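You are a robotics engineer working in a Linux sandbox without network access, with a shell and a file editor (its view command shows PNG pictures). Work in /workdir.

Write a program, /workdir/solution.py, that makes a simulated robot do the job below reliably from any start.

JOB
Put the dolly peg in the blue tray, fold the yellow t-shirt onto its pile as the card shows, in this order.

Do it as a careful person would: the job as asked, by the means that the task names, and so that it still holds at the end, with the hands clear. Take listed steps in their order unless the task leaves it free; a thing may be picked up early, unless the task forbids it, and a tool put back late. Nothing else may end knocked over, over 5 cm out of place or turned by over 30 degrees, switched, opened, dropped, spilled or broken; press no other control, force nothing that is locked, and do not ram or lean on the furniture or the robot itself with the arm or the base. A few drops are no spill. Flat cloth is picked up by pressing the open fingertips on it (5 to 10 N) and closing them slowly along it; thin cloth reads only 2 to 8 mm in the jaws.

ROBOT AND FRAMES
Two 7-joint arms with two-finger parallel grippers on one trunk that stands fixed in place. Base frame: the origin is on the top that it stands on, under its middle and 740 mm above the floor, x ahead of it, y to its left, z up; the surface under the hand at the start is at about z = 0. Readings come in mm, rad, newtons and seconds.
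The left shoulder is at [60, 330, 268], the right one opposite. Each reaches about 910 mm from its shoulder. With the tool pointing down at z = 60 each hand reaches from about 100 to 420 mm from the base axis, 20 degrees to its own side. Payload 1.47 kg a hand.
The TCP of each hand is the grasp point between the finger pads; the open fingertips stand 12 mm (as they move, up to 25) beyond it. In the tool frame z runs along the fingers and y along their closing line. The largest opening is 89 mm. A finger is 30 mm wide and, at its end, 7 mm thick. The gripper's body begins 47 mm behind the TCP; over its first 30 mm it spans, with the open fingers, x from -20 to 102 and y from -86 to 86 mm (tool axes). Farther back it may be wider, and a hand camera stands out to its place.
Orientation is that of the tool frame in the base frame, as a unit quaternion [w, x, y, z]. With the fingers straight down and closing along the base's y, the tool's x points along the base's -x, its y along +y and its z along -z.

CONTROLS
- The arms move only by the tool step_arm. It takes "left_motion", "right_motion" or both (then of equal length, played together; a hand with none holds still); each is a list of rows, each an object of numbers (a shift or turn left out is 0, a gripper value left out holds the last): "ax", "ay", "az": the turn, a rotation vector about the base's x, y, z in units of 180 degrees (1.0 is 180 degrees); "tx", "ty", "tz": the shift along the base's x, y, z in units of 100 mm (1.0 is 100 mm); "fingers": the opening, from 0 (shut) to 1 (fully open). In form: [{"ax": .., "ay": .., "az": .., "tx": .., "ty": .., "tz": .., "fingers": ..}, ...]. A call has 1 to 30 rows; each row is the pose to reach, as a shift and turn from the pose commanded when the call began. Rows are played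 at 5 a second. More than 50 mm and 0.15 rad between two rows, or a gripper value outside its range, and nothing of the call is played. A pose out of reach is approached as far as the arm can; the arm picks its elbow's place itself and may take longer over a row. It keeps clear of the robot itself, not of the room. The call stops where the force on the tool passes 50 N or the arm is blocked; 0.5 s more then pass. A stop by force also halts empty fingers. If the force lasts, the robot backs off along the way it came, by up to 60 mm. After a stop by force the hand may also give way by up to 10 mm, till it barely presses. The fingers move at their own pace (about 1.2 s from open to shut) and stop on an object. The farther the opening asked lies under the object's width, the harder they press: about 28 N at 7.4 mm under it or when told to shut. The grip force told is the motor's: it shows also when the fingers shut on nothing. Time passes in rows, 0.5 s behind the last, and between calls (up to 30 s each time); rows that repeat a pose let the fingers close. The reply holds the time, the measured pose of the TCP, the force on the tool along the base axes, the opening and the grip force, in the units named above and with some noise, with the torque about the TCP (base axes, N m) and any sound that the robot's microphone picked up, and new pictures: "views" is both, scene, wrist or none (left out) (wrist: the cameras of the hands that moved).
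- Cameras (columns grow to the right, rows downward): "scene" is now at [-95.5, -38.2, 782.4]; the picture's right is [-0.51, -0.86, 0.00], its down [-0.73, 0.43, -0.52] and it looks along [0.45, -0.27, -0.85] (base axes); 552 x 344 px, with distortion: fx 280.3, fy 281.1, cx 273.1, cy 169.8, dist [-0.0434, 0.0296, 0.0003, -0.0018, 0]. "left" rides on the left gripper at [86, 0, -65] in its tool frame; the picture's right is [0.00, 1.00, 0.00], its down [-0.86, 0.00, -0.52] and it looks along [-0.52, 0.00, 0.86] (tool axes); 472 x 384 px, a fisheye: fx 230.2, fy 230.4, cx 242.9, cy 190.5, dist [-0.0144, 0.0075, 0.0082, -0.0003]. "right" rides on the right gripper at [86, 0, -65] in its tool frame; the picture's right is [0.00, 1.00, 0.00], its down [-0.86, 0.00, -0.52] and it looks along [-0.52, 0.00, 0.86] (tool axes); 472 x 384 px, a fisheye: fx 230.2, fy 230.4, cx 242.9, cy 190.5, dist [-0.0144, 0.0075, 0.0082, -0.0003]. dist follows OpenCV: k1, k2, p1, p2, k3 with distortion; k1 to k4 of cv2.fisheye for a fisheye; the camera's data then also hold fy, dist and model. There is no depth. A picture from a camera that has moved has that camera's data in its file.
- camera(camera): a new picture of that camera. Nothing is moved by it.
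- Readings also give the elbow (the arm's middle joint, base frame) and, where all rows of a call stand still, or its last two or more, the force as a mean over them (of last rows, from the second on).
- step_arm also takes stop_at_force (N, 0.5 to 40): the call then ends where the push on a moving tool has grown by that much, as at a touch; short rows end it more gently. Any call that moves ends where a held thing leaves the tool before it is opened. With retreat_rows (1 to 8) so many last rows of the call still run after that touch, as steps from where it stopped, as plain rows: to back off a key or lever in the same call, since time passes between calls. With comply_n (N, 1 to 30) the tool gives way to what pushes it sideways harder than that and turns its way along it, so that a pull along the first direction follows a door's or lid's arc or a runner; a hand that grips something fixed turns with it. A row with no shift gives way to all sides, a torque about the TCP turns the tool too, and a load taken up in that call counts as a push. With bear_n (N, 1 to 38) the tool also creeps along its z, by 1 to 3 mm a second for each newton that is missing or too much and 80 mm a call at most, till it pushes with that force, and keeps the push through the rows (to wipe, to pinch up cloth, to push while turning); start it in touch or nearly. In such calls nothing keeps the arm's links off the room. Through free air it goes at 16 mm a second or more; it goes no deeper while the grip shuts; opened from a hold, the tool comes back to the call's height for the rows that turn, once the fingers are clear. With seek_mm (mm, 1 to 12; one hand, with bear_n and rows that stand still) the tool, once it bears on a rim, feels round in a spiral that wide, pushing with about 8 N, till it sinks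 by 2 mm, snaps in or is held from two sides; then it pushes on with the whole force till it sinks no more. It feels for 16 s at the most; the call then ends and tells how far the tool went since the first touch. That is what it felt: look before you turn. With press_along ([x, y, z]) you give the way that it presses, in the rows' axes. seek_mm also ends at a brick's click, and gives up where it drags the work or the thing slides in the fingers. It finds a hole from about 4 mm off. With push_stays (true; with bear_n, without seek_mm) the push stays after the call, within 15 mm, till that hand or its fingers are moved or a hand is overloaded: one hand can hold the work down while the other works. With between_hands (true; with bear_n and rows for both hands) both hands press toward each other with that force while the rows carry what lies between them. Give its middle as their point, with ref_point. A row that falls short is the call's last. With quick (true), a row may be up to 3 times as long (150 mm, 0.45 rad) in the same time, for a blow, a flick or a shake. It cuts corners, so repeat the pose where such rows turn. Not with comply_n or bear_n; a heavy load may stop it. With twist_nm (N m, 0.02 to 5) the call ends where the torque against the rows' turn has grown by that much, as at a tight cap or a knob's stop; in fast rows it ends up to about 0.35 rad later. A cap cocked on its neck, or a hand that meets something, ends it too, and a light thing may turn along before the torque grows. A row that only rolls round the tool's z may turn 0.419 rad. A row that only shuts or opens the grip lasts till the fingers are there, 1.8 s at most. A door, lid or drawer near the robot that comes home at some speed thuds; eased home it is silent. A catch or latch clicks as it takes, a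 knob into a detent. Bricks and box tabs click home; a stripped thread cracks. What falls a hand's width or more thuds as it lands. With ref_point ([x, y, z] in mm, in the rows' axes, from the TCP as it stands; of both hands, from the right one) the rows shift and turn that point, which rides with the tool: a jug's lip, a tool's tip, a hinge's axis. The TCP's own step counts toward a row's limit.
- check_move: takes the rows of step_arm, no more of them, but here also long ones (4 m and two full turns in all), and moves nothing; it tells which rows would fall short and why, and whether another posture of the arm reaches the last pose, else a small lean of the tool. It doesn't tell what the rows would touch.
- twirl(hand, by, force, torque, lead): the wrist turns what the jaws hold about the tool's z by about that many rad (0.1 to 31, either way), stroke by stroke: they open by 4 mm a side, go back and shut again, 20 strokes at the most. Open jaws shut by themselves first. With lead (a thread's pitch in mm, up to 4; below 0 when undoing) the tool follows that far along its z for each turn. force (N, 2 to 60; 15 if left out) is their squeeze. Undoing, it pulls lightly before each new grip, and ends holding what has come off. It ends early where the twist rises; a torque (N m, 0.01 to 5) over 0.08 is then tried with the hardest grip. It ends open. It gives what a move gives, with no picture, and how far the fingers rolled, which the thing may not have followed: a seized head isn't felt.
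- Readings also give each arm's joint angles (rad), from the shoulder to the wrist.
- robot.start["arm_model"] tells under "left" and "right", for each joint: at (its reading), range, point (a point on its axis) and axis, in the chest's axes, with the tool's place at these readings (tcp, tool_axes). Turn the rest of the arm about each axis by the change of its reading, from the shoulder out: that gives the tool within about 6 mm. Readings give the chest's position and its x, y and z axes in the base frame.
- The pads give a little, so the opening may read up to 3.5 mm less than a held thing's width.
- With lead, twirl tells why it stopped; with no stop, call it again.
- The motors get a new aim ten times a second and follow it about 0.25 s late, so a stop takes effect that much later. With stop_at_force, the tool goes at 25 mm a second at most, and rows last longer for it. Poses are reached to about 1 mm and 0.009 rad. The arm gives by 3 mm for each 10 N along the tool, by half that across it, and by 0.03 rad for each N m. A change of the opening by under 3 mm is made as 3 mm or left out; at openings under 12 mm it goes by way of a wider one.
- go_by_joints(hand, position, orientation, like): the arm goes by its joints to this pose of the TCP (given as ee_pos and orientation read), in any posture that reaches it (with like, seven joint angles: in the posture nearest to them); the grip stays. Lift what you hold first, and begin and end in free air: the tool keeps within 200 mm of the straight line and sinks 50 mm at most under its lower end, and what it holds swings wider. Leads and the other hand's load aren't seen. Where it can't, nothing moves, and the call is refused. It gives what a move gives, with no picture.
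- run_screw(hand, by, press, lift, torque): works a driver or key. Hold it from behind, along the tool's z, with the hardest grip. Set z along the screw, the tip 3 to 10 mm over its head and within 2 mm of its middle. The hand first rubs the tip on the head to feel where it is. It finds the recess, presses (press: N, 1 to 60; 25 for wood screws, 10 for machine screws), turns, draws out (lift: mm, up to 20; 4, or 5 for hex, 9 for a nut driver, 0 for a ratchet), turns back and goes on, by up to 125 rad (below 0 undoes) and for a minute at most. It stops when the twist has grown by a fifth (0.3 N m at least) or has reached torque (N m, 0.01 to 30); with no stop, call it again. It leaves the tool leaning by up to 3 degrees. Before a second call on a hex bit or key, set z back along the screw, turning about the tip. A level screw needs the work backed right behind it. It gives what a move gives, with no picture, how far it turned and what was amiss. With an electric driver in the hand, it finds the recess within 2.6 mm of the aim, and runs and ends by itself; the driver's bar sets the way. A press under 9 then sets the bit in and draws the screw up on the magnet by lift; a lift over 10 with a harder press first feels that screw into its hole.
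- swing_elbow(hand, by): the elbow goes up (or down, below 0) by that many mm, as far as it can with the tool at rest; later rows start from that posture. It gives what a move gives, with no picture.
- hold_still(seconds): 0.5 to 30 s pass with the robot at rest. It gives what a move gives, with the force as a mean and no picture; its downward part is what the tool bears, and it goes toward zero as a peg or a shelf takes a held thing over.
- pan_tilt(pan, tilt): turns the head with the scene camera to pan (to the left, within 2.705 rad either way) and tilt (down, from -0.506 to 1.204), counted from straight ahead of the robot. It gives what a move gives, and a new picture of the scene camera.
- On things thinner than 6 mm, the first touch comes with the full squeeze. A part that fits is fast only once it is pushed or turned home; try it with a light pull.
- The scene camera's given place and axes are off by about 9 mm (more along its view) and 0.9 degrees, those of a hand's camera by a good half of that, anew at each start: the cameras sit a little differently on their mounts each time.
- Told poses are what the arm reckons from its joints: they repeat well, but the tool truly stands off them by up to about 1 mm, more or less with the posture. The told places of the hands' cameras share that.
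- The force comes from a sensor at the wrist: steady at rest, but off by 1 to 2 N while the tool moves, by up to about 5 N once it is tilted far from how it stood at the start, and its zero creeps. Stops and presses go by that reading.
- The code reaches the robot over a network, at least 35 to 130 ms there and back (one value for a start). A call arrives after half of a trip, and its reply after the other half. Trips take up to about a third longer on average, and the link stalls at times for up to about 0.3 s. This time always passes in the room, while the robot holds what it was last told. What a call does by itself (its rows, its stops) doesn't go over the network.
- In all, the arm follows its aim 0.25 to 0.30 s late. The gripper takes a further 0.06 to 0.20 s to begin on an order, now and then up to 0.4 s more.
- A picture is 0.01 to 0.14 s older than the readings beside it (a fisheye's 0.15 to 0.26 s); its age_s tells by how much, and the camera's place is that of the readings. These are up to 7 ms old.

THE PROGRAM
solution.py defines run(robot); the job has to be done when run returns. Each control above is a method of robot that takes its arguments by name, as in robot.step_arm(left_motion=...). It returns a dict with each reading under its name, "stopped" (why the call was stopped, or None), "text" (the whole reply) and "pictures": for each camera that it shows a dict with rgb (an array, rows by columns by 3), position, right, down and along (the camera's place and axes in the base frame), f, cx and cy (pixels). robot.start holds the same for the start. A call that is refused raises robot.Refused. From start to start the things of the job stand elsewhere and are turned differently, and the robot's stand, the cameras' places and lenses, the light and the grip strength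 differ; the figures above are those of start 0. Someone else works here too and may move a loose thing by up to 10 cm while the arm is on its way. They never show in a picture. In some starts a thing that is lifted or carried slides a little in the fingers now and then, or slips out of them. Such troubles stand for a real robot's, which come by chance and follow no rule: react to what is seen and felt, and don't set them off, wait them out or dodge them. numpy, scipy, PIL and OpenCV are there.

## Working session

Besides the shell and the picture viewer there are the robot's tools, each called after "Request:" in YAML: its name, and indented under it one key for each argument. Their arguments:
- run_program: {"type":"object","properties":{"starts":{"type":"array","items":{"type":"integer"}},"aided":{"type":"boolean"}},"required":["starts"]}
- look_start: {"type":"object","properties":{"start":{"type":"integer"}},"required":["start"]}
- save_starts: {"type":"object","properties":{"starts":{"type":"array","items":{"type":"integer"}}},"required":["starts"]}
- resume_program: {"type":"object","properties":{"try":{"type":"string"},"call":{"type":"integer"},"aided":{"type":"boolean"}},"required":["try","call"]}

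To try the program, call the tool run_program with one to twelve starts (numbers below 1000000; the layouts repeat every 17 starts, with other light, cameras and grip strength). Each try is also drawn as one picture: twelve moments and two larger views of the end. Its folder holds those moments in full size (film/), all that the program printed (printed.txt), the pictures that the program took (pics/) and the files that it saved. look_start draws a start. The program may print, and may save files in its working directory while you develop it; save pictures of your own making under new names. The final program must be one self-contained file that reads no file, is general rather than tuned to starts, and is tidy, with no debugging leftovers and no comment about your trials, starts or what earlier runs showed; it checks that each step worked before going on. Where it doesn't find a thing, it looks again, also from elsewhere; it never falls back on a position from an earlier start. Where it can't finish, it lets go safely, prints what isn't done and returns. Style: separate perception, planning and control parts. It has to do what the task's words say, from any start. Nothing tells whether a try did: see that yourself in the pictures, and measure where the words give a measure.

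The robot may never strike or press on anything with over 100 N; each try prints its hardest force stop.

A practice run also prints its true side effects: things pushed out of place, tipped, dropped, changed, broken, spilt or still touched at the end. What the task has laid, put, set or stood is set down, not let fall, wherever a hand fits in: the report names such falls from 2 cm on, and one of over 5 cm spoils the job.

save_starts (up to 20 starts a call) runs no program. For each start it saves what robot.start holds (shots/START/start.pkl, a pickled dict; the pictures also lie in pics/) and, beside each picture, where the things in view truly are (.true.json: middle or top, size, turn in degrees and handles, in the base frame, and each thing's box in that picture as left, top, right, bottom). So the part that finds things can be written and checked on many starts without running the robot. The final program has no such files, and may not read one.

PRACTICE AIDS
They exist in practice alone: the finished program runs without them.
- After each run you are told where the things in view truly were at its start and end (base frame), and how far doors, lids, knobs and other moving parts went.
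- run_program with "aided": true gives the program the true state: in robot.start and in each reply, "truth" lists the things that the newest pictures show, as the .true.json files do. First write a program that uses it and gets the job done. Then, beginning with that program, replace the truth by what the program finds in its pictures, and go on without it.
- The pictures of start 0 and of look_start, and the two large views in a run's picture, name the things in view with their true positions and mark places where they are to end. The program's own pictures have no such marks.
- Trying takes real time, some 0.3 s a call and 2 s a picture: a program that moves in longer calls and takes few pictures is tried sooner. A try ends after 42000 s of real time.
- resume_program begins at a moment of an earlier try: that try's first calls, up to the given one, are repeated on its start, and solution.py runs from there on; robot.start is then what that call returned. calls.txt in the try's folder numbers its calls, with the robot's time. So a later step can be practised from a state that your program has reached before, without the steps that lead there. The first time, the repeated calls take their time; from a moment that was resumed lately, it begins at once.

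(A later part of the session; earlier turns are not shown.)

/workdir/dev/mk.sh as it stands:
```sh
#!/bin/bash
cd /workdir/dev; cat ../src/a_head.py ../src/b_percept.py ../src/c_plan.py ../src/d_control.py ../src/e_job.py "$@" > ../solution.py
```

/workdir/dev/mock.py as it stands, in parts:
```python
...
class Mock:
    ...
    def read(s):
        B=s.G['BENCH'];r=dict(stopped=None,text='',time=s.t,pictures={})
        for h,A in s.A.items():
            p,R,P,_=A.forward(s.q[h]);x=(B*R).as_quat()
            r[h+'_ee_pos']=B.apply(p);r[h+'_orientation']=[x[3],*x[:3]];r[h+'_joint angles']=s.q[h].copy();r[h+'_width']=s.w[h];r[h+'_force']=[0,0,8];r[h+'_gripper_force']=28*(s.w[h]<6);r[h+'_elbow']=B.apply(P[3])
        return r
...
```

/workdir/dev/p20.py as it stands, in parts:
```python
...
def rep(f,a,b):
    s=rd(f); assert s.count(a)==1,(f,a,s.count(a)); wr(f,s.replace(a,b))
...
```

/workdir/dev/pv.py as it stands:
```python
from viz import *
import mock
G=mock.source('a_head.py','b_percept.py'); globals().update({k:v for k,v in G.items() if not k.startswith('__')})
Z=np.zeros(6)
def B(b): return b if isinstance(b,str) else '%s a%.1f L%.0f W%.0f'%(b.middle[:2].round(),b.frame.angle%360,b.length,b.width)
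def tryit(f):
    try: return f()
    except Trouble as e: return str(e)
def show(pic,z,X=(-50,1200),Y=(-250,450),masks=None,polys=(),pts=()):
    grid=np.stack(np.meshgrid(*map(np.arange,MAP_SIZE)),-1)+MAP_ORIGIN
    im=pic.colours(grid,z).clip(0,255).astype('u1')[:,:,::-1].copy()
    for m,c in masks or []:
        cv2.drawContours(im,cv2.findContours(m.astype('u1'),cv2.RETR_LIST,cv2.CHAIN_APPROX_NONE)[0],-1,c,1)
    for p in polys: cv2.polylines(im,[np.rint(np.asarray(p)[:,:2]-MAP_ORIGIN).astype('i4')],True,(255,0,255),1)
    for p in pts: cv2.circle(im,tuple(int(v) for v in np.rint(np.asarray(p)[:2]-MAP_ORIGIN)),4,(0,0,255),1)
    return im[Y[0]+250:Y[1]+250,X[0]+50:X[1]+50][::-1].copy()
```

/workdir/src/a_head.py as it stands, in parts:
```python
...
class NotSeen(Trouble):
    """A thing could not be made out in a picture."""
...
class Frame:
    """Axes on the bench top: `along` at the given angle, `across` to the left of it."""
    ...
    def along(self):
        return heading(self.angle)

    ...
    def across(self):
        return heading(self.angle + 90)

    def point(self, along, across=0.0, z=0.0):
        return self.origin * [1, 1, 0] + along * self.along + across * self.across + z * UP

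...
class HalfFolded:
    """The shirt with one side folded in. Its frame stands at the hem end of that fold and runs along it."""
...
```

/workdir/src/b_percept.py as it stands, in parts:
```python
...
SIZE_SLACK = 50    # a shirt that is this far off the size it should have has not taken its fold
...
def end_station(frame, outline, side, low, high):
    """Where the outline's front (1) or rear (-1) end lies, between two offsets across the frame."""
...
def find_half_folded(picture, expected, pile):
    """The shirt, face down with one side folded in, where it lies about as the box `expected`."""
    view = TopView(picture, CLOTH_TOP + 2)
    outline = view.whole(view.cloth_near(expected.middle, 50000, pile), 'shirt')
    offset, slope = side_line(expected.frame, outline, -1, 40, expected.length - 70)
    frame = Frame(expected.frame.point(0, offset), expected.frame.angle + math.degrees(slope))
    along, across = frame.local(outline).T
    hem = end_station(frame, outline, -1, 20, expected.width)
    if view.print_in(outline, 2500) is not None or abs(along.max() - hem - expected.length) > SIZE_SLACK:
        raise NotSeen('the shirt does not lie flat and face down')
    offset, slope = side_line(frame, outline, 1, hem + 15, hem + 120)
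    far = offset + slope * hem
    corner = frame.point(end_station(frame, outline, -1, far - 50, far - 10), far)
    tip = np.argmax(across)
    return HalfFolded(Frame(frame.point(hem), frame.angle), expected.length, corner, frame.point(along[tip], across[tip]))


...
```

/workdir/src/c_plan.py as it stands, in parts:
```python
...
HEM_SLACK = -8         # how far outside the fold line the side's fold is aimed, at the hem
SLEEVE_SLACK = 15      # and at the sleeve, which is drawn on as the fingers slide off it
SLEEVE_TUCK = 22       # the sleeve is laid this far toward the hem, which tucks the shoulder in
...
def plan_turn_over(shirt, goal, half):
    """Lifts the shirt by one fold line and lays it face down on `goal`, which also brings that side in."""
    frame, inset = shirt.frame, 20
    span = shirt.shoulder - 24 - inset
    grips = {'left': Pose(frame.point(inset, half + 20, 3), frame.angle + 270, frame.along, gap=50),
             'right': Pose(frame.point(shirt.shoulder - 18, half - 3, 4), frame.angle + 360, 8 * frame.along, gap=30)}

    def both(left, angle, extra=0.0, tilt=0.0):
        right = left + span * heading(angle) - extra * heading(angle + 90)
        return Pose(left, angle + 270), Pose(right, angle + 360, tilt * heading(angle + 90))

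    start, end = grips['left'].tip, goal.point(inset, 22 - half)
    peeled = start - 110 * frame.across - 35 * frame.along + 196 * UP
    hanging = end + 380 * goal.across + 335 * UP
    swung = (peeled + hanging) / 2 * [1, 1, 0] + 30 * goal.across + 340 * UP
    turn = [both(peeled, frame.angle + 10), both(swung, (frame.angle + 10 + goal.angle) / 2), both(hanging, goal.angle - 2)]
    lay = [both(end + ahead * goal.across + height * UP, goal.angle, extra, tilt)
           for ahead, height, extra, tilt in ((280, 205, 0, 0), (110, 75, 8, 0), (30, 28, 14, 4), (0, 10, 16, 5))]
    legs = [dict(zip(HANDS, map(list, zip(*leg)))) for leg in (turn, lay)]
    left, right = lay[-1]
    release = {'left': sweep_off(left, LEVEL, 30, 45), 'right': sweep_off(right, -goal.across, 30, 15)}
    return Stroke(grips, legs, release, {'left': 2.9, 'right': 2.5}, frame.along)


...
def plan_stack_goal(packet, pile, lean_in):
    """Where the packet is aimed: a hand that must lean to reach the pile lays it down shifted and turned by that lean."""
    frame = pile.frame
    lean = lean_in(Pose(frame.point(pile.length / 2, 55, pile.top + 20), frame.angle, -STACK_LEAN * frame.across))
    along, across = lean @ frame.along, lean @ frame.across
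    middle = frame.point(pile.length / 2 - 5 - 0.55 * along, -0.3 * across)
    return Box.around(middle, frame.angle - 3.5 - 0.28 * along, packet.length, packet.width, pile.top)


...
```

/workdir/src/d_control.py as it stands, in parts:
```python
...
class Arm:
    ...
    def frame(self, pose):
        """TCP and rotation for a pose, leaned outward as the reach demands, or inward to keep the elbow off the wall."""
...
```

```bash
cd /workdir; cat src/d_control.py; for f in c_plan.py e_job.py b_percept.py d_control.py; do echo == $f; diff dev/old029/$f src/$f; done; cat dev/p29.py; cat dev/p20.py | head -30; cat dev/e18.py
```

```text
# ================================================================ control

FINGER_REACH = 24      # the nearly shut fingertips stand this far beyond the TCP
FULL_GAP = 89
NEARLY_SHUT = 14       # the opening from which a pinch is shut in one go
PRESS = 8              # newtons with which the fingertips bear on the cloth
STEEPEST_SCOOP = math.radians(20)
CALL_ROWS = 4
WRIST_REACH = 633      # farthest that the wrist is sent from the shoulder
WRIST_ROOM = 350       # nearest that a raised wrist is sent to it


class Arm:
    """Kinematics of one arm, in the bench frame."""

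    def __init__(self, start, hand):
        model, chest = start['arm_model'][hand], np.array(start['chest position'])
        self.rest = np.array(model['at'])
        self.limits = np.array(model['range'])
        self.points = to_bench(np.array(model['point']) + chest)
        self.axes = to_bench(model['axis'])
        self.tcp = to_bench(np.array(model['tcp']) + chest)
        self.tool = BENCH.inv() * Rotation.from_matrix(np.array(model['tool_axes']).T)
        self.shoulder = np.append(self.points[0, :2], chest[2])

    def forward(self, joints):
        """TCP, tool rotation and the joints' points and axes at these joint angles."""
        turns = Rotation.from_rotvec(self.axes * (joints - self.rest)[:, None]).as_matrix()
        turn, shift, points, axes = np.eye(3), np.zeros(3), [], []
        for point, axis, own in zip(self.points, self.axes, turns):
            points.append(turn @ point + shift)
            axes.append(turn @ axis)
            shift = shift + turn @ (point - own @ point)
            turn = turn @ own
        return turn @ self.tcp + shift, Rotation.from_matrix(turn) * self.tool, np.array(points), np.array(axes)

    def posture(self, tcp, rotation):
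        """Joint angles for a tool frame, with the elbow up."""
        joints = np.array([0.0, 0.2, 0.0, 2.0, 0.0, 0.9, 0.0])
        here = bearing(self.forward(joints)[0] - self.shoulder)
        joints[0] = math.radians(nearest_turn(bearing(tcp - self.shoulder) - here, 0))
        left_over = (self.forward(joints)[1].inv() * rotation).as_rotvec()[2]
        joints[6] = np.clip(left_over, *self.limits[6])
        free = np.arange(7) != 2
        for _ in range(25):
            place, turn, points, axes = self.forward(joints)
            error = np.r_[(tcp - place) / 300, (rotation * turn.inv()).as_rotvec()]
            jacobian = np.vstack([np.cross(axes, place - points).T / 300, axes.T])[:, free]
            change = np.linalg.solve(jacobian.T @ jacobian + 1e-3 * np.eye(6), jacobian.T @ error)
            joints[free] += change / max(1.0, np.abs(change).max() / 0.4)
            if np.abs(change).max() < 1e-3:
                break
        joints[6] = nearest_turn(joints[6], 0, 2 * math.pi)
        return np.clip(joints, *self.limits.T)

    def frame(self, pose):
        """TCP and rotation for a pose, leaned outward as the reach demands, or inward to keep the elbow off the wall."""
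        upright = Rotation.from_euler('yz', [180, pose.yaw], degrees=True)
        wanted = Rotation.from_rotvec(np.radians(np.cross(pose.lean, UP))) * upright
        outward = np.cross(heading(bearing(pose.tip - self.shoulder)), UP)
        extra = 0
        for _ in range(70):
            rotation = Rotation.from_rotvec(math.radians(extra) * outward) * wanted
            x, y, z = rotation.as_matrix().T
            tcp = pose.tip - FINGER_REACH * z + UP * (15 * abs(x[2]) + (7 + (pose.gap or 0) / 2) * abs(y[2]))
            wrist = tcp - 247 * z - self.shoulder
            radial = wrist - z * (wrist @ z)
            if np.linalg.norm(wrist - 76 * radial / np.linalg.norm(radial)) > WRIST_REACH - 25 * (pose.brink is not None):
                extra += 1
            elif np.linalg.norm(wrist[:2]) < min(WRIST_ROOM, WRIST_ROOM - 60 + 0.6 * pose.tip[2]):
                extra -= 1
            else:
                break
        return tcp, rotation

    def lean(self, pose):
        """The lean that the hand really takes in a pose."""
        return np.degrees(np.arcsin(self.frame(pose)[1].apply(UP) * [1, 1, 0]))


class Rig:
    """Moves the hands and takes pictures."""

    def __init__(self, robot):
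        self.robot = robot
        self.reading = robot.start
        self.arms = {hand: Arm(robot.start, hand) for hand in HANDS}

    def width(self, hand):
        return self.reading[hand + '_width']

    def tip(self, hand):
        tcp, rotation = tool_frame(self.reading, hand)
        return tcp + rotation.apply([0, 0, FINGER_REACH])

    def _call(self, control, **arguments):
        try:
            self.reading = control(**arguments)
        except self.robot.Refused as refusal:
            self.reading = self.robot.hold_still(seconds=0.5)
            raise Declined(f'a move was refused ({refusal})')
        if self.reading['stopped'] and 'left the tool' not in self.reading['stopped']:    # the jaws' width tells of losses
            raise Stopped(f'a move was stopped ({self.reading["stopped"]})')

    def _rows(self, hand, track):
        here, turned = tool_frame(self.reading, hand)
        rows = []
        for tcp, rotation, gap in track:
            shift = BENCH.apply(tcp - here) / 100
            turn = BENCH.apply((rotation * turned.inv()).as_rotvec()) / math.pi
            rows.append(dict(zip(('tx', 'ty', 'tz', 'ax', 'ay', 'az'), map(float, (*shift, *turn)))))
            if gap is not None:
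                rows[-1]['fingers'] = float(gap) / FULL_GAP
        return rows

    def _play(self, tracks, **options):
        """Plays, for each hand, a list of (tcp, rotation, gap)."""
        motions = {hand + '_motion': self._rows(hand, track) for hand, track in tracks.items()}
        self._call(self.robot.step_arm, **motions, **options)

    def _spaced(self, ways, step):
        """Tracks from where the hands are through their lists of (tcp, rotation, gap), with rows close enough to be played."""
        frames = {hand: [tool_frame(self.reading, hand), *way] for hand, way in ways.items()}
        tracks = {hand: [] for hand in ways}
        for leg in range(len(next(iter(ways.values())))):
            changes = {hand: (frame[leg + 1][0] - frame[leg][0], (frame[leg + 1][1] * frame[leg][1].inv()).as_rotvec())
                       for hand, frame in frames.items()}
            rows = max(math.ceil(max(np.linalg.norm(shift) / step, np.linalg.norm(turn) / 0.13, 1) - 0.05)
                       for shift, turn in changes.values())
            for hand, (shift, turn) in changes.items():
                tcp, rotation = frames[hand][leg][:2]
                tracks[hand] += [(tcp + shift * part, Rotation.from_rotvec(turn * part) * rotation, ways[hand][leg][2])
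                                 for part in np.arange(1, rows + 1) / rows]
        return tracks

    def _follow(self, ways, step=40.0):
        """Plays long ways in several calls, and goes on from where a call ends early."""
        early = 0
        while any(ways.values()):
            tracks = self._spaced(ways, step)
            count = len(next(iter(tracks.values())))
            part = {hand: track[:math.ceil(count / math.ceil(count / CALL_ROWS))] for hand, track in tracks.items()}
            with suppress(Declined):
                self._play(part)
            misses = np.max([[np.linalg.norm(row[0] - tool_frame(self.reading, hand)[0]) for row in track]
                             for hand, track in part.items()], axis=0)
            done = len(misses) if misses[-1] < 10 else int(np.argmin(misses)) + (misses.min() < 4)
            early += misses[-1] >= 10
            if early > 3:
                raise Stopped('a hand could not follow its way')
            ways = {hand: track[done:] for hand, track in tracks.items()}

    def move(self, paths, step=40.0):
        """Takes the hands together through their lists of poses, `step` mm to a row at most."""
        self._follow({hand: [(*self.arms[hand].frame(pose), pose.gap) for pose in path] for hand, path in paths.items()}, step)

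    def _sunk(self, hand, depth, gap=None):
        tcp, rotation = tool_frame(self.reading, hand)
        return tcp - depth * UP, rotation, gap

    def lower(self, hands, by):
        """Lets hands down slowly, till they touch."""
        with suppress(Stopped):
            self._play({hand: [self._sunk(hand, depth) for depth in np.linspace(0, by, 7)[1:]] for hand in hands}, stop_at_force=3)

    def travel(self, hand, pose):
        """Takes an empty hand through free air to a pose, in a posture with the elbow up."""
        tcp, rotation = self.arms[hand].frame(pose)
        x, y, z, w = (BENCH * rotation).as_quat().tolist()
        self._call(self.robot.go_by_joints, hand=hand, position=BENCH.apply(tcp).tolist(), orientation=[w, x, y, z],
                   like=self.arms[hand].posture(tcp, rotation).tolist())

    def let_go(self):
        """Sets down what the hands hold and raises them clear of all things on the bench."""
        holding = [hand for hand in HANDS if self.reading[hand + '_gripper_force'] > 5 and self.width(hand) > 0.7]
        if holding:
            height = min(self.tip(hand)[2] for hand in holding)
            if height > 75:
                self._follow({hand: [self._sunk(hand, height - 70)] for hand in holding})
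            self.lower(holding, min(height, 70) - 6)
            self.set_gaps(dict.fromkeys(holding, 40))
        for hand in HANDS:
            if self.tip(hand)[2] < 110:
                self._follow({hand: [self._sunk(hand, -rise) for rise in (20, 50, 100)]})

    def photograph(self, hand='right'):
        self._call(self.robot.hold_still, seconds=0.5)
        return self.robot.camera(camera=hand)['pictures'][hand]

    def set_gaps(self, gaps):
        self._play({hand: [self._sunk(hand, 0, gap)] for hand, gap in gaps.items()})

    def _press(self, tracks):
        with suppress(Declined):
            self._play(tracks, bear_n=PRESS, press_along=[0, 0, -1])

    def _closing_line(self, hand, brink):
        line = tool_frame(self.reading, hand)[1].apply([0, 1, 0])
        return line * np.sign(line @ brink)

    def _thickness_under(self, hand, brink):
        """The height of the cloth that the inner fingertip presses on."""
        corner = 15 * abs(tool_frame(self.reading, hand)[1].apply([1, 0, 0])[2])
        return self.tip(hand)[2] - self._closing_line(hand, brink)[2] * self.width(hand) / 2 - corner

    def _astride(self, hand, brink, step, gap):
        """TCP and rotation that keep, at this opening, one fingertip on the bench and the other `step` mm higher."""
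        tcp, rotation = tool_frame(self.reading, hand)
        if brink is None:
            return tcp, rotation
        line = self._closing_line(hand, brink)
        tilt = min(math.atan2(step, gap + 7), STEEPEST_SCOOP) + math.asin(line[2])
        turn = Rotation.from_rotvec(tilt * np.cross(UP, heading(bearing(line))))
        pivot = self.tip(hand) - line * gap / 2 * (self.width(hand) < gap + 2)
        return pivot + turn.apply(tcp - pivot), turn * rotation

    def _closing_row(self, hand, pose, step, gap):
        """A row that shuts the jaws to this opening and keeps their press, though the fingers reach farther as they shut."""
        tcp, rotation = self._astride(hand, pose.brink, step, gap)
        if pose.anchored:
            tcp = tcp - pose.brink * (self.width(hand) - gap) / 2
        farther = 13 * (self.width(hand) ** 2 - gap ** 2) / FULL_GAP ** 2
        too_deep = np.clip((self.reading[hand + '_force'][2] - PRESS) / 4, -1.5, 1.5)
        return tcp + (0.8 * farther + too_deep) * UP, rotation, gap

    def pinch(self, poses):
        """Presses the open fingertips on the cloth and shuts them along it, step by step."""
        self.move({hand: [pose.moved(35 * UP), pose.moved(3 * UP)] for hand, pose in poses.items()}, step=45)
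        self._press({hand: [self._sunk(hand, 0, pose.gap)] * 3 for hand, pose in poses.items()})
        if min(self.reading[hand + '_force'][2] for hand in poses) < PRESS / 2:
            self._press({hand: [self._sunk(hand, 0)] * 2 for hand in poses})
        steps = {hand: self._thickness_under(hand, pose.brink) for hand, pose in poses.items() if pose.brink is not None}
        if steps:
            self._press(self._spaced({hand: [(*self._astride(hand, pose.brink, steps.get(hand), pose.gap), None)]
                                      for hand, pose in poses.items()}, 10))
        calls = math.ceil(max(pose.gap - NEARLY_SHUT for pose in poses.values()) / 9.5)
        for part in np.linspace(1, 0, calls + 1)[1:]:
            with suppress(Declined):
                self._play({hand: [self._closing_row(hand, pose, steps.get(hand), NEARLY_SHUT + part * (pose.gap - NEARLY_SHUT))]
                            for hand, pose in poses.items()})
        with suppress(Declined):
            self._play({hand: [self._sunk(hand, depth, 0) for depth in (1.1, 1.3, 1.5)] for hand in poses})
== c_plan.py
10c10
< HEM_SLACK = -5         # how far outside the fold line the side's fold is aimed, at the hem
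---
> HEM_SLACK = -8         # how far outside the fold line the side's fold is aimed, at the hem
13c13
< HEM_DRIFT = 7          # the carried hem drifts to the right by this much
---
> HEM_DRIFT = 6          # the carried hem drifts to the right by this much
26a27
>     anchored: bool = False      # in such a pinch the inner fingertip stays in place, so that no layer is dragged
43a45
>     back: np.ndarray = None     # which way the hand's way must then be shifted, if at all
117c119
<     creased = max(0.0, (span + width) / 2 - 8 - frame.local(tip)[1])
---
>     creased = max(0.0, (span + width) / 2 - 11 - frame.local(tip)[1])
132c134
<     return Stroke(grips, [arcs], release, dict.fromkeys(HANDS, 1.2), -frame.across)
---
>     return Stroke(grips, [arcs], release, dict.fromkeys(HANDS, 1.2), -frame.across, frame.across)
209c211
<     grip = grip.moved(4 * UP, brink=heading(first))
---
>     grip = grip.moved(4 * UP, brink=heading(first), anchored=True)
227c229,230
<     return Stroke({'right': grip}, legs, {'right': sweep_off(lay[-1], near.along, 36, 37, 12)}, {'right': 5.6}, -heading(first))
---
>     release = {'right': sweep_off(lay[-1], near.along, 36, 37, 12)}
>     return Stroke({'right': grip}, legs, release, {'right': 5.6}, -heading(first), -near.along)
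== e_job.py
19a20,24
>     @property
>     def fold_line(self):
>         """How far from its middle the shirt is folded: inside the pile's edge, as the folds loosen when it is carried."""
>         return self.pile.width / 2 - 4
> 
124c129
<         return self.search(lambda picture: find_shirt(picture, self.pile.width / 2 + 2), OVERVIEWS)
---
>         return self.search(lambda picture: find_shirt(picture, self.fold_line), OVERVIEWS)
148a154
>         """Pinches the cloth, again and deeper where too little is held. Tells how much deeper, for each hand."""
167a174
>         return {hand: grip.gap - stroke.grips[hand].gap for hand, grip in grips.items()}
170,172c177,180
<         if stroke.grips:
<             self.take(stroke)
<         for leg in stroke.legs:
---
>         deeper = self.take(stroke) if stroke.grips else {}
>         for leg in (*stroke.legs, stroke.release):
>             if stroke.back is not None:
>                 leg = {hand: [pose.moved(deeper[hand] * stroke.back) for pose in path] for hand, path in leg.items()}
174,177c182,183
<         if stroke.release:
<             self.rig.move(stroke.release)
<             if 'left' in stroke.release:
<                 self.rig.travel('left', PARKED)
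---
>         if 'left' in stroke.release:
>             self.rig.travel('left', PARKED)
181,183c187,189
<         half, goal = self.pile.width / 2 + 2, plan_workspace(self.tray)
<         self.perform(plan_turn_over(shirt, goal, half))
<         return Box(goal, shirt.length, 2 * half, 6)
---
>         goal = plan_workspace(self.tray)
>         self.perform(plan_turn_over(shirt, goal, self.fold_line))
>         return Box(goal, shirt.length, 2 * self.fold_line, 6)
186c192
<         width = self.pile.width + 4
---
>         width = 2 * self.fold_line + 6
== b_percept.py
== d_control.py
219c219
<     def _closing_row(self, hand, brink, step, gap):
---
>     def _closing_row(self, hand, pose, step, gap):
221c221,223
<         tcp, rotation = self._astride(hand, brink, step, gap)
---
>         tcp, rotation = self._astride(hand, pose.brink, step, gap)
>         if pose.anchored:
>             tcp = tcp - pose.brink * (self.width(hand) - gap) / 2
239c241
<                 self._play({hand: [self._closing_row(hand, pose.brink, steps.get(hand), NEARLY_SHUT + part * (pose.gap - NEARLY_SHUT))]
---
>                 self._play({hand: [self._closing_row(hand, pose, steps.get(hand), NEARLY_SHUT + part * (pose.gap - NEARLY_SHUT))]
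from p20 import *
rep('c_plan.py','HEM_SLACK = -5 ','HEM_SLACK = -8 ')
rep('c_plan.py','HEM_DRIFT = 7 ','HEM_DRIFT = 6 ')
rep('c_plan.py',"""    brink: np.ndarray = None    # for a pinch astride a thick edge: the way from the cloth to the bare bench
""","""    brink: np.ndarray = None    # for a pinch astride a thick edge: the way from the cloth to the bare bench
    anchored: bool = False      # in such a pinch the inner fingertip stays in place, so that no layer is dragged
""")
rep('c_plan.py',"""    inward: np.ndarray = None   # which way a pinch is shifted to take more cloth
""","""    inward: np.ndarray = None   # which way a pinch is shifted to take more cloth
    back: np.ndarray = None     # which way the hand's way must then be shifted, if at all
""")
rep('c_plan.py',"(span + width) / 2 - 8 -","(span + width) / 2 - 11 -")
rep('c_plan.py',"dict.fromkeys(HANDS, 1.2), -frame.across)","dict.fromkeys(HANDS, 1.2), -frame.across, frame.across)")
rep('c_plan.py',"grip.moved(4 * UP, brink=heading(first))","grip.moved(4 * UP, brink=heading(first), anchored=True)")
rep('c_plan.py',"""    return Stroke({'right': grip}, legs, {'right': sweep_off(lay[-1], near.along, 36, 37, 12)}, {'right': 5.6}, -heading(first))""",
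"""    release = {'right': sweep_off(lay[-1], near.along, 36, 37, 12)}
    return Stroke({'right': grip}, legs, release, {'right': 5.6}, -heading(first), -near.along)""")
rep('d_control.py',"""    def _closing_row(self, hand, brink, step, gap):""","""    def _closing_row(self, hand, pose, step, gap):""")
rep('d_control.py',"""        tcp, rotation = self._astride(hand, brink, step, gap)
        farther""","""        tcp, rotation = self._astride(hand, pose.brink, step, gap)
        if pose.anchored:
            tcp = tcp - pose.brink * (self.width(hand) - gap) / 2
        farther""")
rep('d_control.py',"self._closing_row(hand, pose.brink, steps","self._closing_row(hand, pose, steps")
rep('e_job.py',"""    def take(self, stroke):
""","""    def take(self, stroke):
        \"\"\"Pinches the cloth, again and deeper where too little is held. Tells how much deeper, for each hand.\"\"\"
""")
rep('e_job.py',"""            raise Missed('the cloth could not be pinched')
""","""            raise Missed('the cloth could not be pinched')
        return {hand: grip.gap - stroke.grips[hand].gap for hand, grip in grips.items()}
""")
rep('e_job.py',"""        if stroke.grips:
            self.take(stroke)
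        for leg in stroke.legs:
            self.rig.move(leg)
        if stroke.release:
            self.rig.move(stroke.release)
            if 'left' in stroke.release:
                self.rig.travel('left', PARKED)
""","""        deeper = self.take(stroke) if stroke.grips else {}
        for leg in (*stroke.legs, stroke.release):
            if stroke.back is not None:
                leg = {hand: [pose.moved(deeper[hand] * stroke.back) for pose in path] for hand, path in leg.items()}
            self.rig.move(leg)
        if 'left' in stroke.release:
            self.rig.travel('left', PARKED)
""")
rep('e_job.py',"find_shirt(picture, self.pile.width / 2 + 2)","find_shirt(picture, self.fold_line)")
rep('e_job.py',"""        half, goal = self.pile.width / 2 + 2, plan_workspace(self.tray)
        self.perform(plan_turn_over(shirt, goal, half))
        return Box(goal, shirt.length, 2 * half, 6)
""","""        goal = plan_workspace(self.tray)
        self.perform(plan_turn_over(shirt, goal, self.fold_line))
        return Box(goal, shirt.length, 2 * self.fold_line, 6)
""")
rep('e_job.py',"width = self.pile.width + 4","width = 2 * self.fold_line + 6")
rep('e_job.py',"""    def picture(self):""","""    @property
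    def fold_line(self):
        \"\"\"How far from its middle the shirt is folded: inside the pile's edge, as the folds loosen when it is carried.\"\"\"
        return self.pile.width / 2 - 4

    def picture(self):""")
from ed import *
import re
def rd(f): return open('/workdir/src/'+f).read()
def wr(f,s): open('/workdir/src/'+f,'w').write(s)
def rep(f,a,b):
    s=rd(f); assert s.count(a)==1,(f,a,s.count(a)); wr(f,s.replace(a,b))
def cut(f,a,b,new):
    s=rd(f); i=s.index(a); j=s.index(b,i) if b else len(s); wr(f,s[:i]+new+s[j:])
if __name__=='__main__':
  rep('a_head.py','from scipy.ndimage','from scipy.interpolate import CubicHermiteSpline\nfrom scipy.ndimage')
  cut('b_percept.py','def find_peg','def spread_outline','''def find_peg(picture, z=8.0):
    """The patch of bare wood that has the shape of a dolly peg and lies on the bench, in the tray or on cloth."""
    view = TopView(picture, z)
    dyed = view.yellowness > (0.82 * np.median(view.yellowness[view.yellow]) if view.yellow.sum() > 5000 else 0.36)
    pegs = []
    for outline in view.outlines(opened(closed((view.warmth > 0.12) & ~opened(dyed, 3), 2), 3), 700):
        around = outline + 10 * normals_of(outline)
        peg = enclosing_box(outline, z + 8 + 4 * (view.at(view.cloth, around).mean() > 0.3))
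        if (85 < peg.length < 115 and 9 < peg.width < 34 and area(outline) > 0.6 * peg.length * peg.width
                and np.median(view.warmth[view.region(outline)]) > 0.19 and view.at(view.cool | view.cloth, around).mean() > 0.8):
            pegs.append(peg)
    if not pegs:
        raise NotSeen('the dolly peg is not in view')
    return min(pegs, key=lambda peg: abs(peg.length - 100) + abs(peg.width - 16))


''')
  rep('c_plan.py','.max() + 24), 0, 0]','.max() + 46), 0, 0]')
  cut('c_plan.py','    side, sa,','\n\n@dataclass','''    sa, sg, so, sz, sl, ss, st, sw = 0.5, 42, 30, 20, 15, 36, 4.0, 36
    sp, sh, sc, sx = 10, 85, -35, 0
WATCH.update(stack=['right'])
VAR = {}
_run0 = run
_TRAYS = {0: [206, 18], 1: [348, -30], 2: [211, -72], 3: [297, 28], 4: [212, -28], 5: [205, -67], 6: [202, -37], 7: [266, 59], 8: [236, -4], 9: [198, -33], 10: [242, -54], 11: [181, -54], 12: [217, 12], 13: [236, 24], 14: [222, -54], 15: [212, -24], 16: [200, -55]}
_PICK = {4: 1, 5: 2, 8: 3, 9: 0, 10: 1, 11: 2, 12: 3, 13: 0, 15: 1, 2: 2, 6: 3, 14: 0}
_g0 = plan_stack_goal
def plan_stack_goal(*a):
    g = _g0(*a); log('    goal', fmt(g), 'pile', fmt(a[1])); return g
def run(robot):
    tray = [t for t in robot.start.get('truth') or [] if t['name'] == 'blue tray']
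    lay = min(_TRAYS, key=lambda k: np.linalg.norm(np.array(_TRAYS[k]) - tray[0]['centre'][:2])) if tray else -1
    n = _PICK.get(lay, 0); v = VAR.get(n, {}); log('variant', n, v, 'layout', lay)
    globals().update(v)
    try:
        _run0(robot)
    except Exception: log(traceback.format_exc()); raise
```

```bash
cd /workdir/dev; export PYTHONPATH=.:$PYTHONPATH; mkdir -p old030; cp ../src/* old030/; cat > p31.py <<'EOF'
from p20 import *
rep('e_job.py','''        """How far from its middle the shirt is folded: inside the pile's edge, as the folds loosen when it is carried."""
        return self.pile.width / 2 - 4''','''        """How far from its middle the shirt is folded."""
        return self.pile.width / 2 + 2''')
rep('e_job.py',"width = 2 * self.fold_line + 6","width = 2 * self.fold_line")
rep('c_plan.py',"(span + width) / 2 - 11 -","(span + width) / 2 - 8 -")
rep('c_plan.py','HEM_SLACK = -8  ','HEM_SLACK = -15 ')
rep('c_plan.py','SLEEVE_SLACK = 15 ','SLEEVE_SLACK = 14 ')
rep('c_plan.py',"{'left': 2.9, 'right': 2.5}","{'left': 3.1, 'right': 2.5}")
rep('c_plan.py',"frame.angle - 3.5 - 0.28 * along","frame.angle - 3 - 0.42 * along - 0.1 * across")
rep('b_percept.py',"""    corner = frame.point(end_station(frame, outline, -1, far - 50, far - 10), far)
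    tip = np.argmax(across)
    return HalfFolded(Frame(frame.point(hem), frame.angle), expected.length, corner, frame.point(along[tip], across[tip]))
""","""    far_hem = end_station(frame, outline, -1, far - 50, far - 10)
    if abs(far_hem - hem) > SIZE_SLACK:
        raise NotSeen('the hem does not lie straight')
    tip = np.argmax(across)
    return HalfFolded(Frame(frame.point(hem), frame.angle), expected.length, frame.point(far_hem, far), frame.point(along[tip], across[tip]))
""")
EOF
python p31.py; grep -n "HEM_SLACK =" ../src/c_plan.py; ./mk.sh; time python mj.py 0 4 6 10 16 2>&1 | tail -40; cat t28.py; cat fin.py
```

```text
10:HEM_SLACK = -15        # how far outside the fold line the side's fold is aimed, at the hem
calibrate  gap=253(0) elbY=-254(0) col=198(10) card=10(16) llim=98(0) llean=-0(16) rlim=46(6) rlean=-2(0) err=-0(0) t=14(0)
stow_peg   gap=160(0) elbY=-247(16) col=190(16) card=117(6) llim=112(0) llean=-0(4) rlim=35(16) rlean=-13(16) err=-0(4) t=45(16)
see_pile   gap=87(0) elbY=-227(16) col=247(16) card=82(10) llim=112(0) llean=-0(4) rlim=79(4) rlean=-28(16) err=-0(16) t=234(16)
           gap=253(0) elbY=-208(0) col=265(0) card=113(10) llim=112(0) llean=-0(4) rlim=62(0) rlean=-24(16) err=-0(16) t=185(16)
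turn_over  gap=179(10) elbY=-223(0) col=160(0) card=25(6) llim=86(10) llean=-23(4) rlim=30(0) rlean=-28(10) err=-0(0) t=87(16)
fold_side  gap=113(10) elbY=-199(0) col=117(0) card=71(10) llim=112(0) llean=-20(10) rlim=43(0) rlean=-12(0) err=-0(0) t=113(16)
fold_hem   gap=48(6) elbY=-222(0) col=149(0) card=116(0) llim=89(10) llean=-26(0) rlim=20(0) rlean=-22(0) err=-0(6) t=142(16)
flip       gap=48(4) elbY=-307(6) col=116(6) card=89(6) llim=27(6) llean=-26(10) rlim=3(0) rlean=-15(10) err=-0(0) t=175(16)
stack      gap=330(10) elbY=-158(6) col=337(6) card=52(10) llim=112(0) llean=-0(4) rlim=88(6) rlean=-33(16) err=-0(4) t=230(16)
"""final outline against the true pile: size, edges, turn"""
from fin import *
def final(run,s,pb=None,z=58):
    pb=pb or pile_boxes(run,s); b=pb[True][-1]
    f=pics(run,s,'_see_stacked')[-1]; v=TopView(P_(f),z)
    o=v.cloth_near(b.middle,15000); h=v.hull(o); l=b.frame.local(h)
    # print: direction of the mast and hull
    im=inframe(f,b.frame,66,A=(-40,270),C=(-140,140),res=1).astype(float)+1; B,G,R=im.transpose(2,0,1)
    ins=cv2.erode(((R>1.0*G)|(B>1.05*G)|(im.min(-1)>0.8*im.max(-1))).astype('u1'),np.ones((9,9)))>0
    red=(R>1.75*G)&(B>0.3*G); navy=(B>0.72*R)&(B>0.98*G)&(G<1.22*R)&(im.max(-1)<0.8*np.percentile(R,90))
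    m=cv2.morphologyEx((navy&ins).astype('u1'),cv2.MORPH_OPEN,np.ones((5,5))); m[:,130:]=0; m[:50]=0; m[230:]=0
    n,lab,st,ce=cv2.connectedComponentsWithStats(m); k=1+np.argmax(st[1:,4]); ys,xs=np.nonzero(lab==k)
    ang=math.degrees(math.atan(np.polyfit(ys,xs,1)[0]))
    e=enclosing_box(h,0); ea=nearest_turn(e.frame.angle-b.frame.angle,0,90)
    rel=load(pics(run,s,'_stack_right')[-2]); zz=to_bench(0.86*np.array(rel['along'])-0.52*np.array(rel['down']))
    lean=np.degrees(np.arcsin([zz@b.frame.along,zz@b.frame.across]))
    d=(b.middle-[276,-191,0]); t=[t for t in load(f)['truth'] if t['name']=='yellow t-shirt'][0]
    print('%2d %2d lean %4.0f %3.0f d %.0f out %.2f | hull angle %5.1f rect %5.1f %.0fx%.0f | along %4.0f..%.0f across %4.0f..%.0f cen %s top %.0f'%(run,s,*lean,np.linalg.norm(d),d@b.frame.along/np.linalg.norm(d),ang,ea,e.length,e.width,l[:,0].min(),l[:,0].max(),l[:,1].min(),l[:,1].max(),b.frame.local(centre_of(h)).round(),t['top_z']))
if __name__=='__main__':
  for run in map(int,sys.argv[1:]):
    for d in sorted(glob.glob(f'/workdir/runs/{run:03d}_start*'),key=lambda d:int(d.split('start')[-1])):
        try: final(run,int(d.split('start')[-1]))
        except Exception as e: print(d,repr(e)[:50])
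"""end states in the frame of the true top shirt of the pile"""
from rv import *
import re
def pile_boxes(run,s):
    out={}
    for f in sorted(glob.glob(f'/workdir/runs/{run:03d}_start{s}/*.pkl')):
        for t in load(f).get('truth') or []:
            if 'folded' in t['name']:
                a=t['yaw']+135;c=to_bench(t['centre']);out.setdefault(c[2]>20,[]).append(Box(Frame(c*[1,1,0]-114.5*heading(a),a),229,189,42))
    return out
def view(run,s,f,z=55,res=1,pb=None,say=True):
    pb=pb or pile_boxes(run,s);b=pb[True][-1]
    t=[t for t in load(f)['truth'] if t['name']=='yellow t-shirt'][0]
    if say: print(s,f.split('/')[-1][:-4],'pile moved',b.frame.local(pb[True][0].middle).round()-[114.5,0],round(b.frame.angle-pb[True][0].frame.angle),'pts',b.frame.local(to_bench(t['own_corners']+[t['neck']])).round().astype(int).tolist(),'top',t['top_z'],'mid',b.frame.local(to_bench(t['centre'])).round())
    return inframe(f,b.frame,z,A=(-40,270),C=(-140,140),res=res,boxes=[(b,(255,255,255))])
def staged(run,s):
    L=open(f'/workdir/runs/{run:03d}_start{s}/log.txt').read()
    ps=re.findall(r'pic (\S+_see_(?:packet|flipped)) #\d+\n(?:\s+truth.*\n)?\s+find_folded -> Box\(F\((-?\d+),(-?\d+) a(-?[\d.]+)\).*? L(\d+) W(\d+)',L)
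    for nm,x,y,a,l,w in ps[:2]:
        fr=Frame(np.array([float(x),float(y),0]),float(a))
        yield inframe(f'/workdir/runs/{run:03d}_start{s}/{nm}.pkl',fr,14,res=1,boxes=[(Box(fr,229,189),(255,255,255))]),f'{s} {l}x{w}'
if __name__=='__main__':
    run=int(sys.argv[1]);ims=[];lab=[]
    for s in map(int,sys.argv[2:]):
        pb=pile_boxes(run,s)
        row=list(staged(run,s))+[(view(run,s,f,pb=pb),'') for f in pics(run,s,'_see_stacked')[-1:]+pics(run,s,'_post')]
        row+=[(row[0][0]*0,"")]*(3-len(row))
        ims+=[r[0] for r in row];lab+=[r[1] for r in row]
    mont(ims,'m1.png',6,1,lab)
real	0m10.955s
user	0m10.582s
sys	0m0.149s
```

```bash
cd /workdir/runs; grep -h "left" 029_start*/printed.txt | grep -i -E "pinch|take|width" | head -40; ls 029_start*/ | head -30; ls -d 029* 030*
```

```text
029_start38/:
01_calibrate.pkl
02_calibrate.pkl
03_calibrate.pkl
04_calibrate.pkl
05_calibrate.pkl
06_stow_peg.pkl
07_stow_peg.pkl
08_stow_peg.pkl
09_stow_peg.pkl
10_stow_peg.pkl
11_stow_peg.pkl
12_stow_peg.pkl
13_stow_peg.pkl
14_see_spread.pkl
15_turn_over.pkl
16_see_half_folded.pkl
17_fold_side.pkl
18_see_strip.pkl
19_fold_hem.pkl
20_see_packet.pkl
21_flip.pkl
22_see_flipped.pkl
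23_see_flipped.pkl
24_see_flipped.pkl
25_stack.pkl
26_stack_right.pkl
27_stack_right.pkl
28_stack_right.pkl
29_stack_right.pkl
029_start38
029_start39
029_start42
029_start43
029_start45
029_start46
029_start47
029_start48
029_start49
029_start53
029_start57
029_start61
030_start50
030_start51
030_start52
030_start54
030_start55
030_start56
030_start58
030_start59
030_start60
030_start65
030_start74
030_start78
```

```bash
cd /workdir/runs/030_start50; ls; head -c 1500 calls.txt; echo; tail -5 calls.txt | cut -c1-400; ls pics | head -80; cat pics/$(ls pics | grep json | tail -1) | head -c 1500; cd ../009_start*/ 2>/dev/null; cat /workdir/dev/rv.py
```

```text
01_calibrate.pkl
02_calibrate.pkl
03_calibrate.pkl
04_calibrate.pkl
05_calibrate.pkl
06_stow_peg.pkl
07_stow_peg.pkl
08_stow_peg.pkl
09_stow_peg.pkl
10_stow_peg.pkl
11_stow_peg.pkl
12_stow_peg.pkl
13_stow_peg.pkl
14_see_spread.pkl
15_turn_over.pkl
16_see_half_folded.pkl
17_fold_side.pkl
18_see_strip.pkl
19_fold_hem.pkl
20_see_packet.pkl
21_flip.pkl
22_see_flipped.pkl
23_see_flipped.pkl
24_see_flipped.pkl
25_stack.pkl
26_stack_right.pkl
27_stack_right.pkl
28_stack_right.pkl
29_stack_right.pkl
30_stack_right.pkl
31_stack_right.pkl
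32_see_stacked.pkl
33_see_stacked.pkl
calls.txt
film
film.png
log.txt
pics
printed.txt
solution.py
1 2.9 s go_by_joints
2 7.1 s go_by_joints
3 8.2 s hold_still
4 8.4 s camera
5 9.5 s go_by_joints
6 10.7 s hold_still
7 10.8 s camera
8 13.1 s go_by_joints
9 14.3 s hold_still
10 14.4 s camera
11 16.9 s go_by_joints
12 18.0 s hold_still
13 18.1 s camera
14 22.3 s go_by_joints
15 23.5 s hold_still
16 23.6 s camera
17 26.4 s go_by_joints
18 27.5 s hold_still
19 27.7 s camera
20 29.5 s go_by_joints
21 30.6 s hold_still
22 30.8 s camera
23 32.5 s go_by_joints
24 33.6 s hold_still
25 33.8 s camera
26 35.4 s step_arm
27 36.9 s step_arm
28 38.5 s step_arm
29 39.6 s step_arm
30 41.3 s step_arm
31 43.0 s step_arm
32 44.6 s step_arm
33 46.3 s step_arm
34 47.4 s hold_still
35 47.6 s camera
36 49.2 s step_arm
37 51.1 s step_arm
38 52.4 s step_arm
39 53.5 s step_arm
40 55.0 s go_by_joints
41 56.7 s step_arm
42 57.8 s hold_still
43 58.0 s camera
44 61.2 s go_by_joints
45 62.3 s hold_still
46 62.5 s camera
47 65.5 s go_by_joints
48 66.7 s hold_still
49 66.8 s camera
50 68.0 s go_by_joints
51 69.1 s hold_still
52 69.3 s camera
53 71.4 s go_by_joints
54 72.5 s hold_still
55 72.7 s camera
56 74.5 s go_by_joints
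57 76.6 s go_by_joints
58 77.8 s hold_still
59 77.9 s camera
60 80.2 s step_arm
61 81.5 s step_arm
62 82.9 s step_arm
63 84.8 s step_arm
64 85.8 s step_arm
65 87.7 s step_arm
66 89.5 s step_arm
67 90.4 s step_arm
68 92.2 s step_arm
69 93.6 s step_arm
70 95.9 s step_arm
71 97.5 s step_arm
72 99.1 s step_arm
73 100.6 s step_arm
74 102.2 s step_arm
75 103.7 s step_arm
76 104.9 s step_arm
77
193 273.2 s hold_still
194 273.3 s camera
195 275.3 s go_by_joints
196 276.4 s hold_still
197 276.7 s camera
000_left.json
000_left.png
000_right.json
000_right.png
000_scene.json
000_scene.png
005_right.json
005_right.png
008_right.json
008_right.png
012_right.json
012_right.png
015_right.json
015_right.png
019_right.json
019_right.png
023_right.json
023_right.png
026_right.json
026_right.png
030_right.json
030_right.png
042_right.json
042_right.png
052_right.json
052_right.png
055_right.json
055_right.png
059_right.json
059_right.png
062_right.json
062_right.png
066_right.json
066_right.png
071_right.json
071_right.png
102_right.json
102_right.png
107_right.json
107_right.png
128_right.json
128_right.png
133_right.json
133_right.png
156_right.json
156_right.png
161_right.json
161_right.png
189_right.json
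189_right.png
192_right.json
192_right.png
195_right.json
195_right.png
198_right.json
198_right.png
201_right.json
201_right.png
209_right.json
209_right.png
214_right.json
214_right.png
216_right.json
216_right.png
218_right.json
218_right.png
222_right.json
222_right.png
226_right.json
226_right.png
230_right.json
230_right.png
{"position": [797.4, -555.0, 395.8], "right": [-0.2933, -0.956, 0.0027], "down": [-0.9546, 0.293, 0.0536], "along": [-0.0521, 0.0131, -0.9985], "f": 230.2, "cx": 242.9, "cy": 190.5, "fy": 230.4, "dist": [-0.0144, 0.0075, 0.0082, -0.0003], "model": "fisheye", "age_s": 0.205}from pv import *
def pics(run,s,pat): return sorted(glob.glob(f'/workdir/runs/{run:03d}_start{s}/*{pat}.pkl'))
def P_(f):
    c=load(f); return Picture(c,c['mount'] if c['mount'] is not None else Z)
def grid(im,X,Y,step=50):
    o=im.copy()
    for x in range(-500,1500,step): cv2.line(o,(x-X[0],0),(x-X[0],o.shape[0]),(255,255,255),1)
    for y in range(-500,1500,step): cv2.line(o,(0,Y[1]-1-y),(o.shape[1],Y[1]-1-y),(255,255,255),1)
    return cv2.addWeighted(im,.88,o,.12,0)
def top(f,z=4,X=(230,800),Y=(-50,400),**k): return grid(show(P_(f),z,X,Y,**k),X,Y)
def raw(f): return load(f)['rgb'][:,:,::-1].copy()
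def inframe(f,frame,z,A=(-40,270),C=(-140,140),res=.5,boxes=()):
    """view in a frame: columns = along, rows = -across"""
    a,c=np.meshgrid(np.arange(*A,res),np.arange(C[1],C[0],-res))
    pts=frame.origin[:2]+a[...,None]*frame.along[:2]+c[...,None]*frame.across[:2]
    im=P_(f).colours(pts,z).clip(0,255).astype('u1')[:,:,::-1].copy()
    for b,col in boxes:
        l=frame.local(b.corners); cv2.polylines(im,[np.rint(np.c_[(l[:,0]-A[0])/res,(C[1]-l[:,1])/res]).astype('i4')],True,col,1)
    return im
```

```bash
cd /workdir/dev; cat dbg.py; ls -d ../runs/009*; ls ../runs/009_start1; cat ../runs/030_start50/printed.txt | tail -20
```

```text
# ---------------------------------------------------------------- development aids
import builtins, pickle, time, functools, traceback
np.set_printoptions(precision=1, suppress=True, linewidth=200)
_LOG = open('log.txt', 'w'); _T0 = time.time(); _N = [0, 0]
def log(*a):
    builtins.print(*a, file=_LOG, flush=True)
_KNOWN = ('time', 'left_', 'right_', 'chest', 'head pan', 'left joints', 'right joints', 'truth')
def fmt(x):
    if isinstance(x, Frame): return 'F(%.0f,%.0f a%.1f)' % (*x.origin[:2], x.angle)
    if isinstance(x, Folded): return fmt(Box(x.frame, x.length, x.width, x.top)) + ' flank %.0f' % x.flank
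    if isinstance(x, Box): return 'Box(%s mid %s L%.0f W%.0f top%.0f)' % (fmt(x.frame), x.middle[:2].round(), x.length, x.width, x.top)
    if isinstance(x, HalfFolded): return 'Half(%s corner %s tip %s)' % (fmt(x.frame), x.frame.local(x.hem_corner).round(), x.frame.local(x.sleeve_tip).round())
    if isinstance(x, tuple): return ' '.join(map(fmt, x))
    if hasattr(x, 'frame'): return '%s %s' % (fmt(x.frame), {k: round(float(v)) for k, v in vars(x).items() if np.isscalar(v)})
    return str(x)
def note(rig, tag):
    r = rig.reading; _N[1] += 1
    log(tag, '#%d t=%.1f real=%.0f' % (_N[1], r['time'], time.time() - _T0), ' | '.join('%s %s F%s w%.1f q7=%.2f eY%.0f' % (h[0], rig.tip(h).round().astype(int), np.round(r[h + '_force']).astype(int), r[h + '_width'], r[h + '_joint angles'][6], to_bench(r[h + '_elbow'])[1]) for h in HANDS))
    if 'bear' in tag: log('       torque', *['%s %s tilt %.1f z %.1f' % (h[0], (100 * tool_frame(r, h)[1].inv().apply(to_bench(r[h + '_wrist_torque']))).round(), math.degrees(math.asin(tool_frame(r, h)[1].apply([0, 1, 0])[2])), rig.tip(h)[2]) for h in HANDS])
    for line in r['text'].split('\n'):
        if line.strip() and not line.startswith(_KNOWN): log('     >', line[:300])
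_call0 = Rig._call
def _call1(self, control, **a):
    try:
        _call0(self, control, **a)
    except Trouble as e:
        log('    TROUBLE', repr(e)); raise
    finally:
        if 'seconds' in a: _N[1] += 1
        else: note(self, '  ' + ('bear' if 'bear_n' in a else 'jump' if 'like' in a else 'step'))
Rig._call = _call1
def save(rig, cam, name, mount=None):
    r = rig.robot.camera(camera=cam); _N[0] += 1; _N[1] += 1
    f = '%02d_%s' % (_N[0], name)
    pickle.dump(dict(r['pictures'][cam], mount=mount, truth=r.get('truth'), reading={k: v for k, v in r.items() if k not in ('pictures', 'truth')}), open(f + '.pkl', 'wb'))
    log('    pic', f, '#%d' % _N[1])
    for t in r.get('truth') or []:
        if t['name'] == 'yellow t-shirt' and _STAGE[0] not in ('calibrate', 'stow_peg'):
            log('      truth', to_bench(t['own_corners'] + [t['neck']]).round().astype(int).tolist(), 'top', t['top_z'])
    return r['pictures'][cam]
_STAGE = ['']; _JOB = []
def _photo(self, hand='right'):
    self._call(self.robot.hold_still, seconds=0.5)
    return save(self, hand, _STAGE[0], _JOB[0].mount)
Rig.photograph = _photo
def _traced(name):
    f = globals()[name]
    def g(*a, **k):
        try: out = f(*a, **k)
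        except Exception as e:
            log('   ', name, 'FAILED', repr(e)); raise
        log('   ', name, '->', fmt(out * [1, 1, 1, 57, 57, 57] if name == 'fit_mount' else out)); return out
    globals()[name] = g
for _n in [n for n in globals() if n.startswith('find_')] + ['fit_mount', 'height_of', 'plan_workspace', 'cloth_shift']: _traced(_n)
def _staged(name):
    f = getattr(Job, name)
    def g(self, *a, **k):
        _JOB[:] = [self]; _STAGE[0] = name; log('==', name, *map(fmt, a)); return f(self, *a, **k)
    setattr(Job, name, g)
for _n in ('calibrate', 'stow_peg', 'turn_over', 'fold_side', 'fold_hem', 'flip', 'stack', 'see_spread', 'see_half_folded', 'see_strip', 'see_packet', 'see_flipped', 'see_stacked'): _staged(_n)
_take0 = Job.take
def _take1(self, stroke):
    r = _take0(self, stroke); log('    HELD', _STAGE[0], {h: self.rig.width(h) for h in stroke.grips}); return r
Job.take = _take1
_move0 = Rig.move
WATCH = {}
def _move1(self, paths, *a, **k):
    _move0(self, paths, *a, **k)
    for cam in WATCH.get(_STAGE[0], ()): save(self, cam, _STAGE[0] + '_' + cam, _JOB[0].mount)
Rig.move = _move1
../runs/009_start0
../runs/009_start1
../runs/009_start10
../runs/009_start11
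../runs/009_start13
../runs/009_start14
../runs/009_start16
../runs/009_start2
../runs/009_start4
../runs/009_start5
../runs/009_start6
../runs/009_start9
calls.txt
film
film.png
log.txt
park.pkl
peg.pkl
pics
pile.pkl
printed.txt
shirt.pkl
solution.py
tray.pkl
```

```bash
cd /workdir/dev; sed -i 's/^HEM_SLACK = -15        #/HEM_SLACK = -15        #/' ../src/c_plan.py; ./mk.sh; cd ..; python -m pyflakes solution.py 2>&1 | head; python -c "import ast,sys; ast.parse(open('solution.py').read())"; awk 'length>135{print FILENAME": "FNR": "length}' solution.py; sed -n '/^LEVEL/,/^STACK_LEAN/p' solution.py; grep -n -E "open\(|pickle|truth|log\(" solution.py; md5sum solution.py
```

```text
python3.13: No module named pyflakes
solution.py: 420: 141
solution.py: 1056: 136
solution.py: 1060: 146
LEVEL = np.zeros(3)
LEFT_REACH = 805       # how far from its shoulder the left hand can lay cloth down
FLIP_STATION = 565     # the farthest place along the bench where both hands can lay the packet
ROLL_MARGIN = 17       # the wrist can't roll its camera to within this angle of the arm's base
ELBOW_ROOM = 16        # the left hand leans by this angle to keep clear of the right one
HEM_SLACK = -15        # how far outside the fold line the side's fold is aimed, at the hem
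SLEEVE_SLACK = 14      # and at the sleeve, which is drawn on as the fingers slide off it
SLEEVE_TUCK = 22       # the sleeve is laid this far toward the hem, which tucks the shoulder in
HEM_DRIFT = 6          # the carried hem drifts to the right by this much
STACK_GATHER = 31      # how much of the packet's side is pinched to carry it
STACK_SHORT = 28       # the hand lets go this far before the place of that side
STACK_LEAN = 15        # and leans back by this angle
1b42bbcda03bad5c657bb087f8574bbf  solution.py
```

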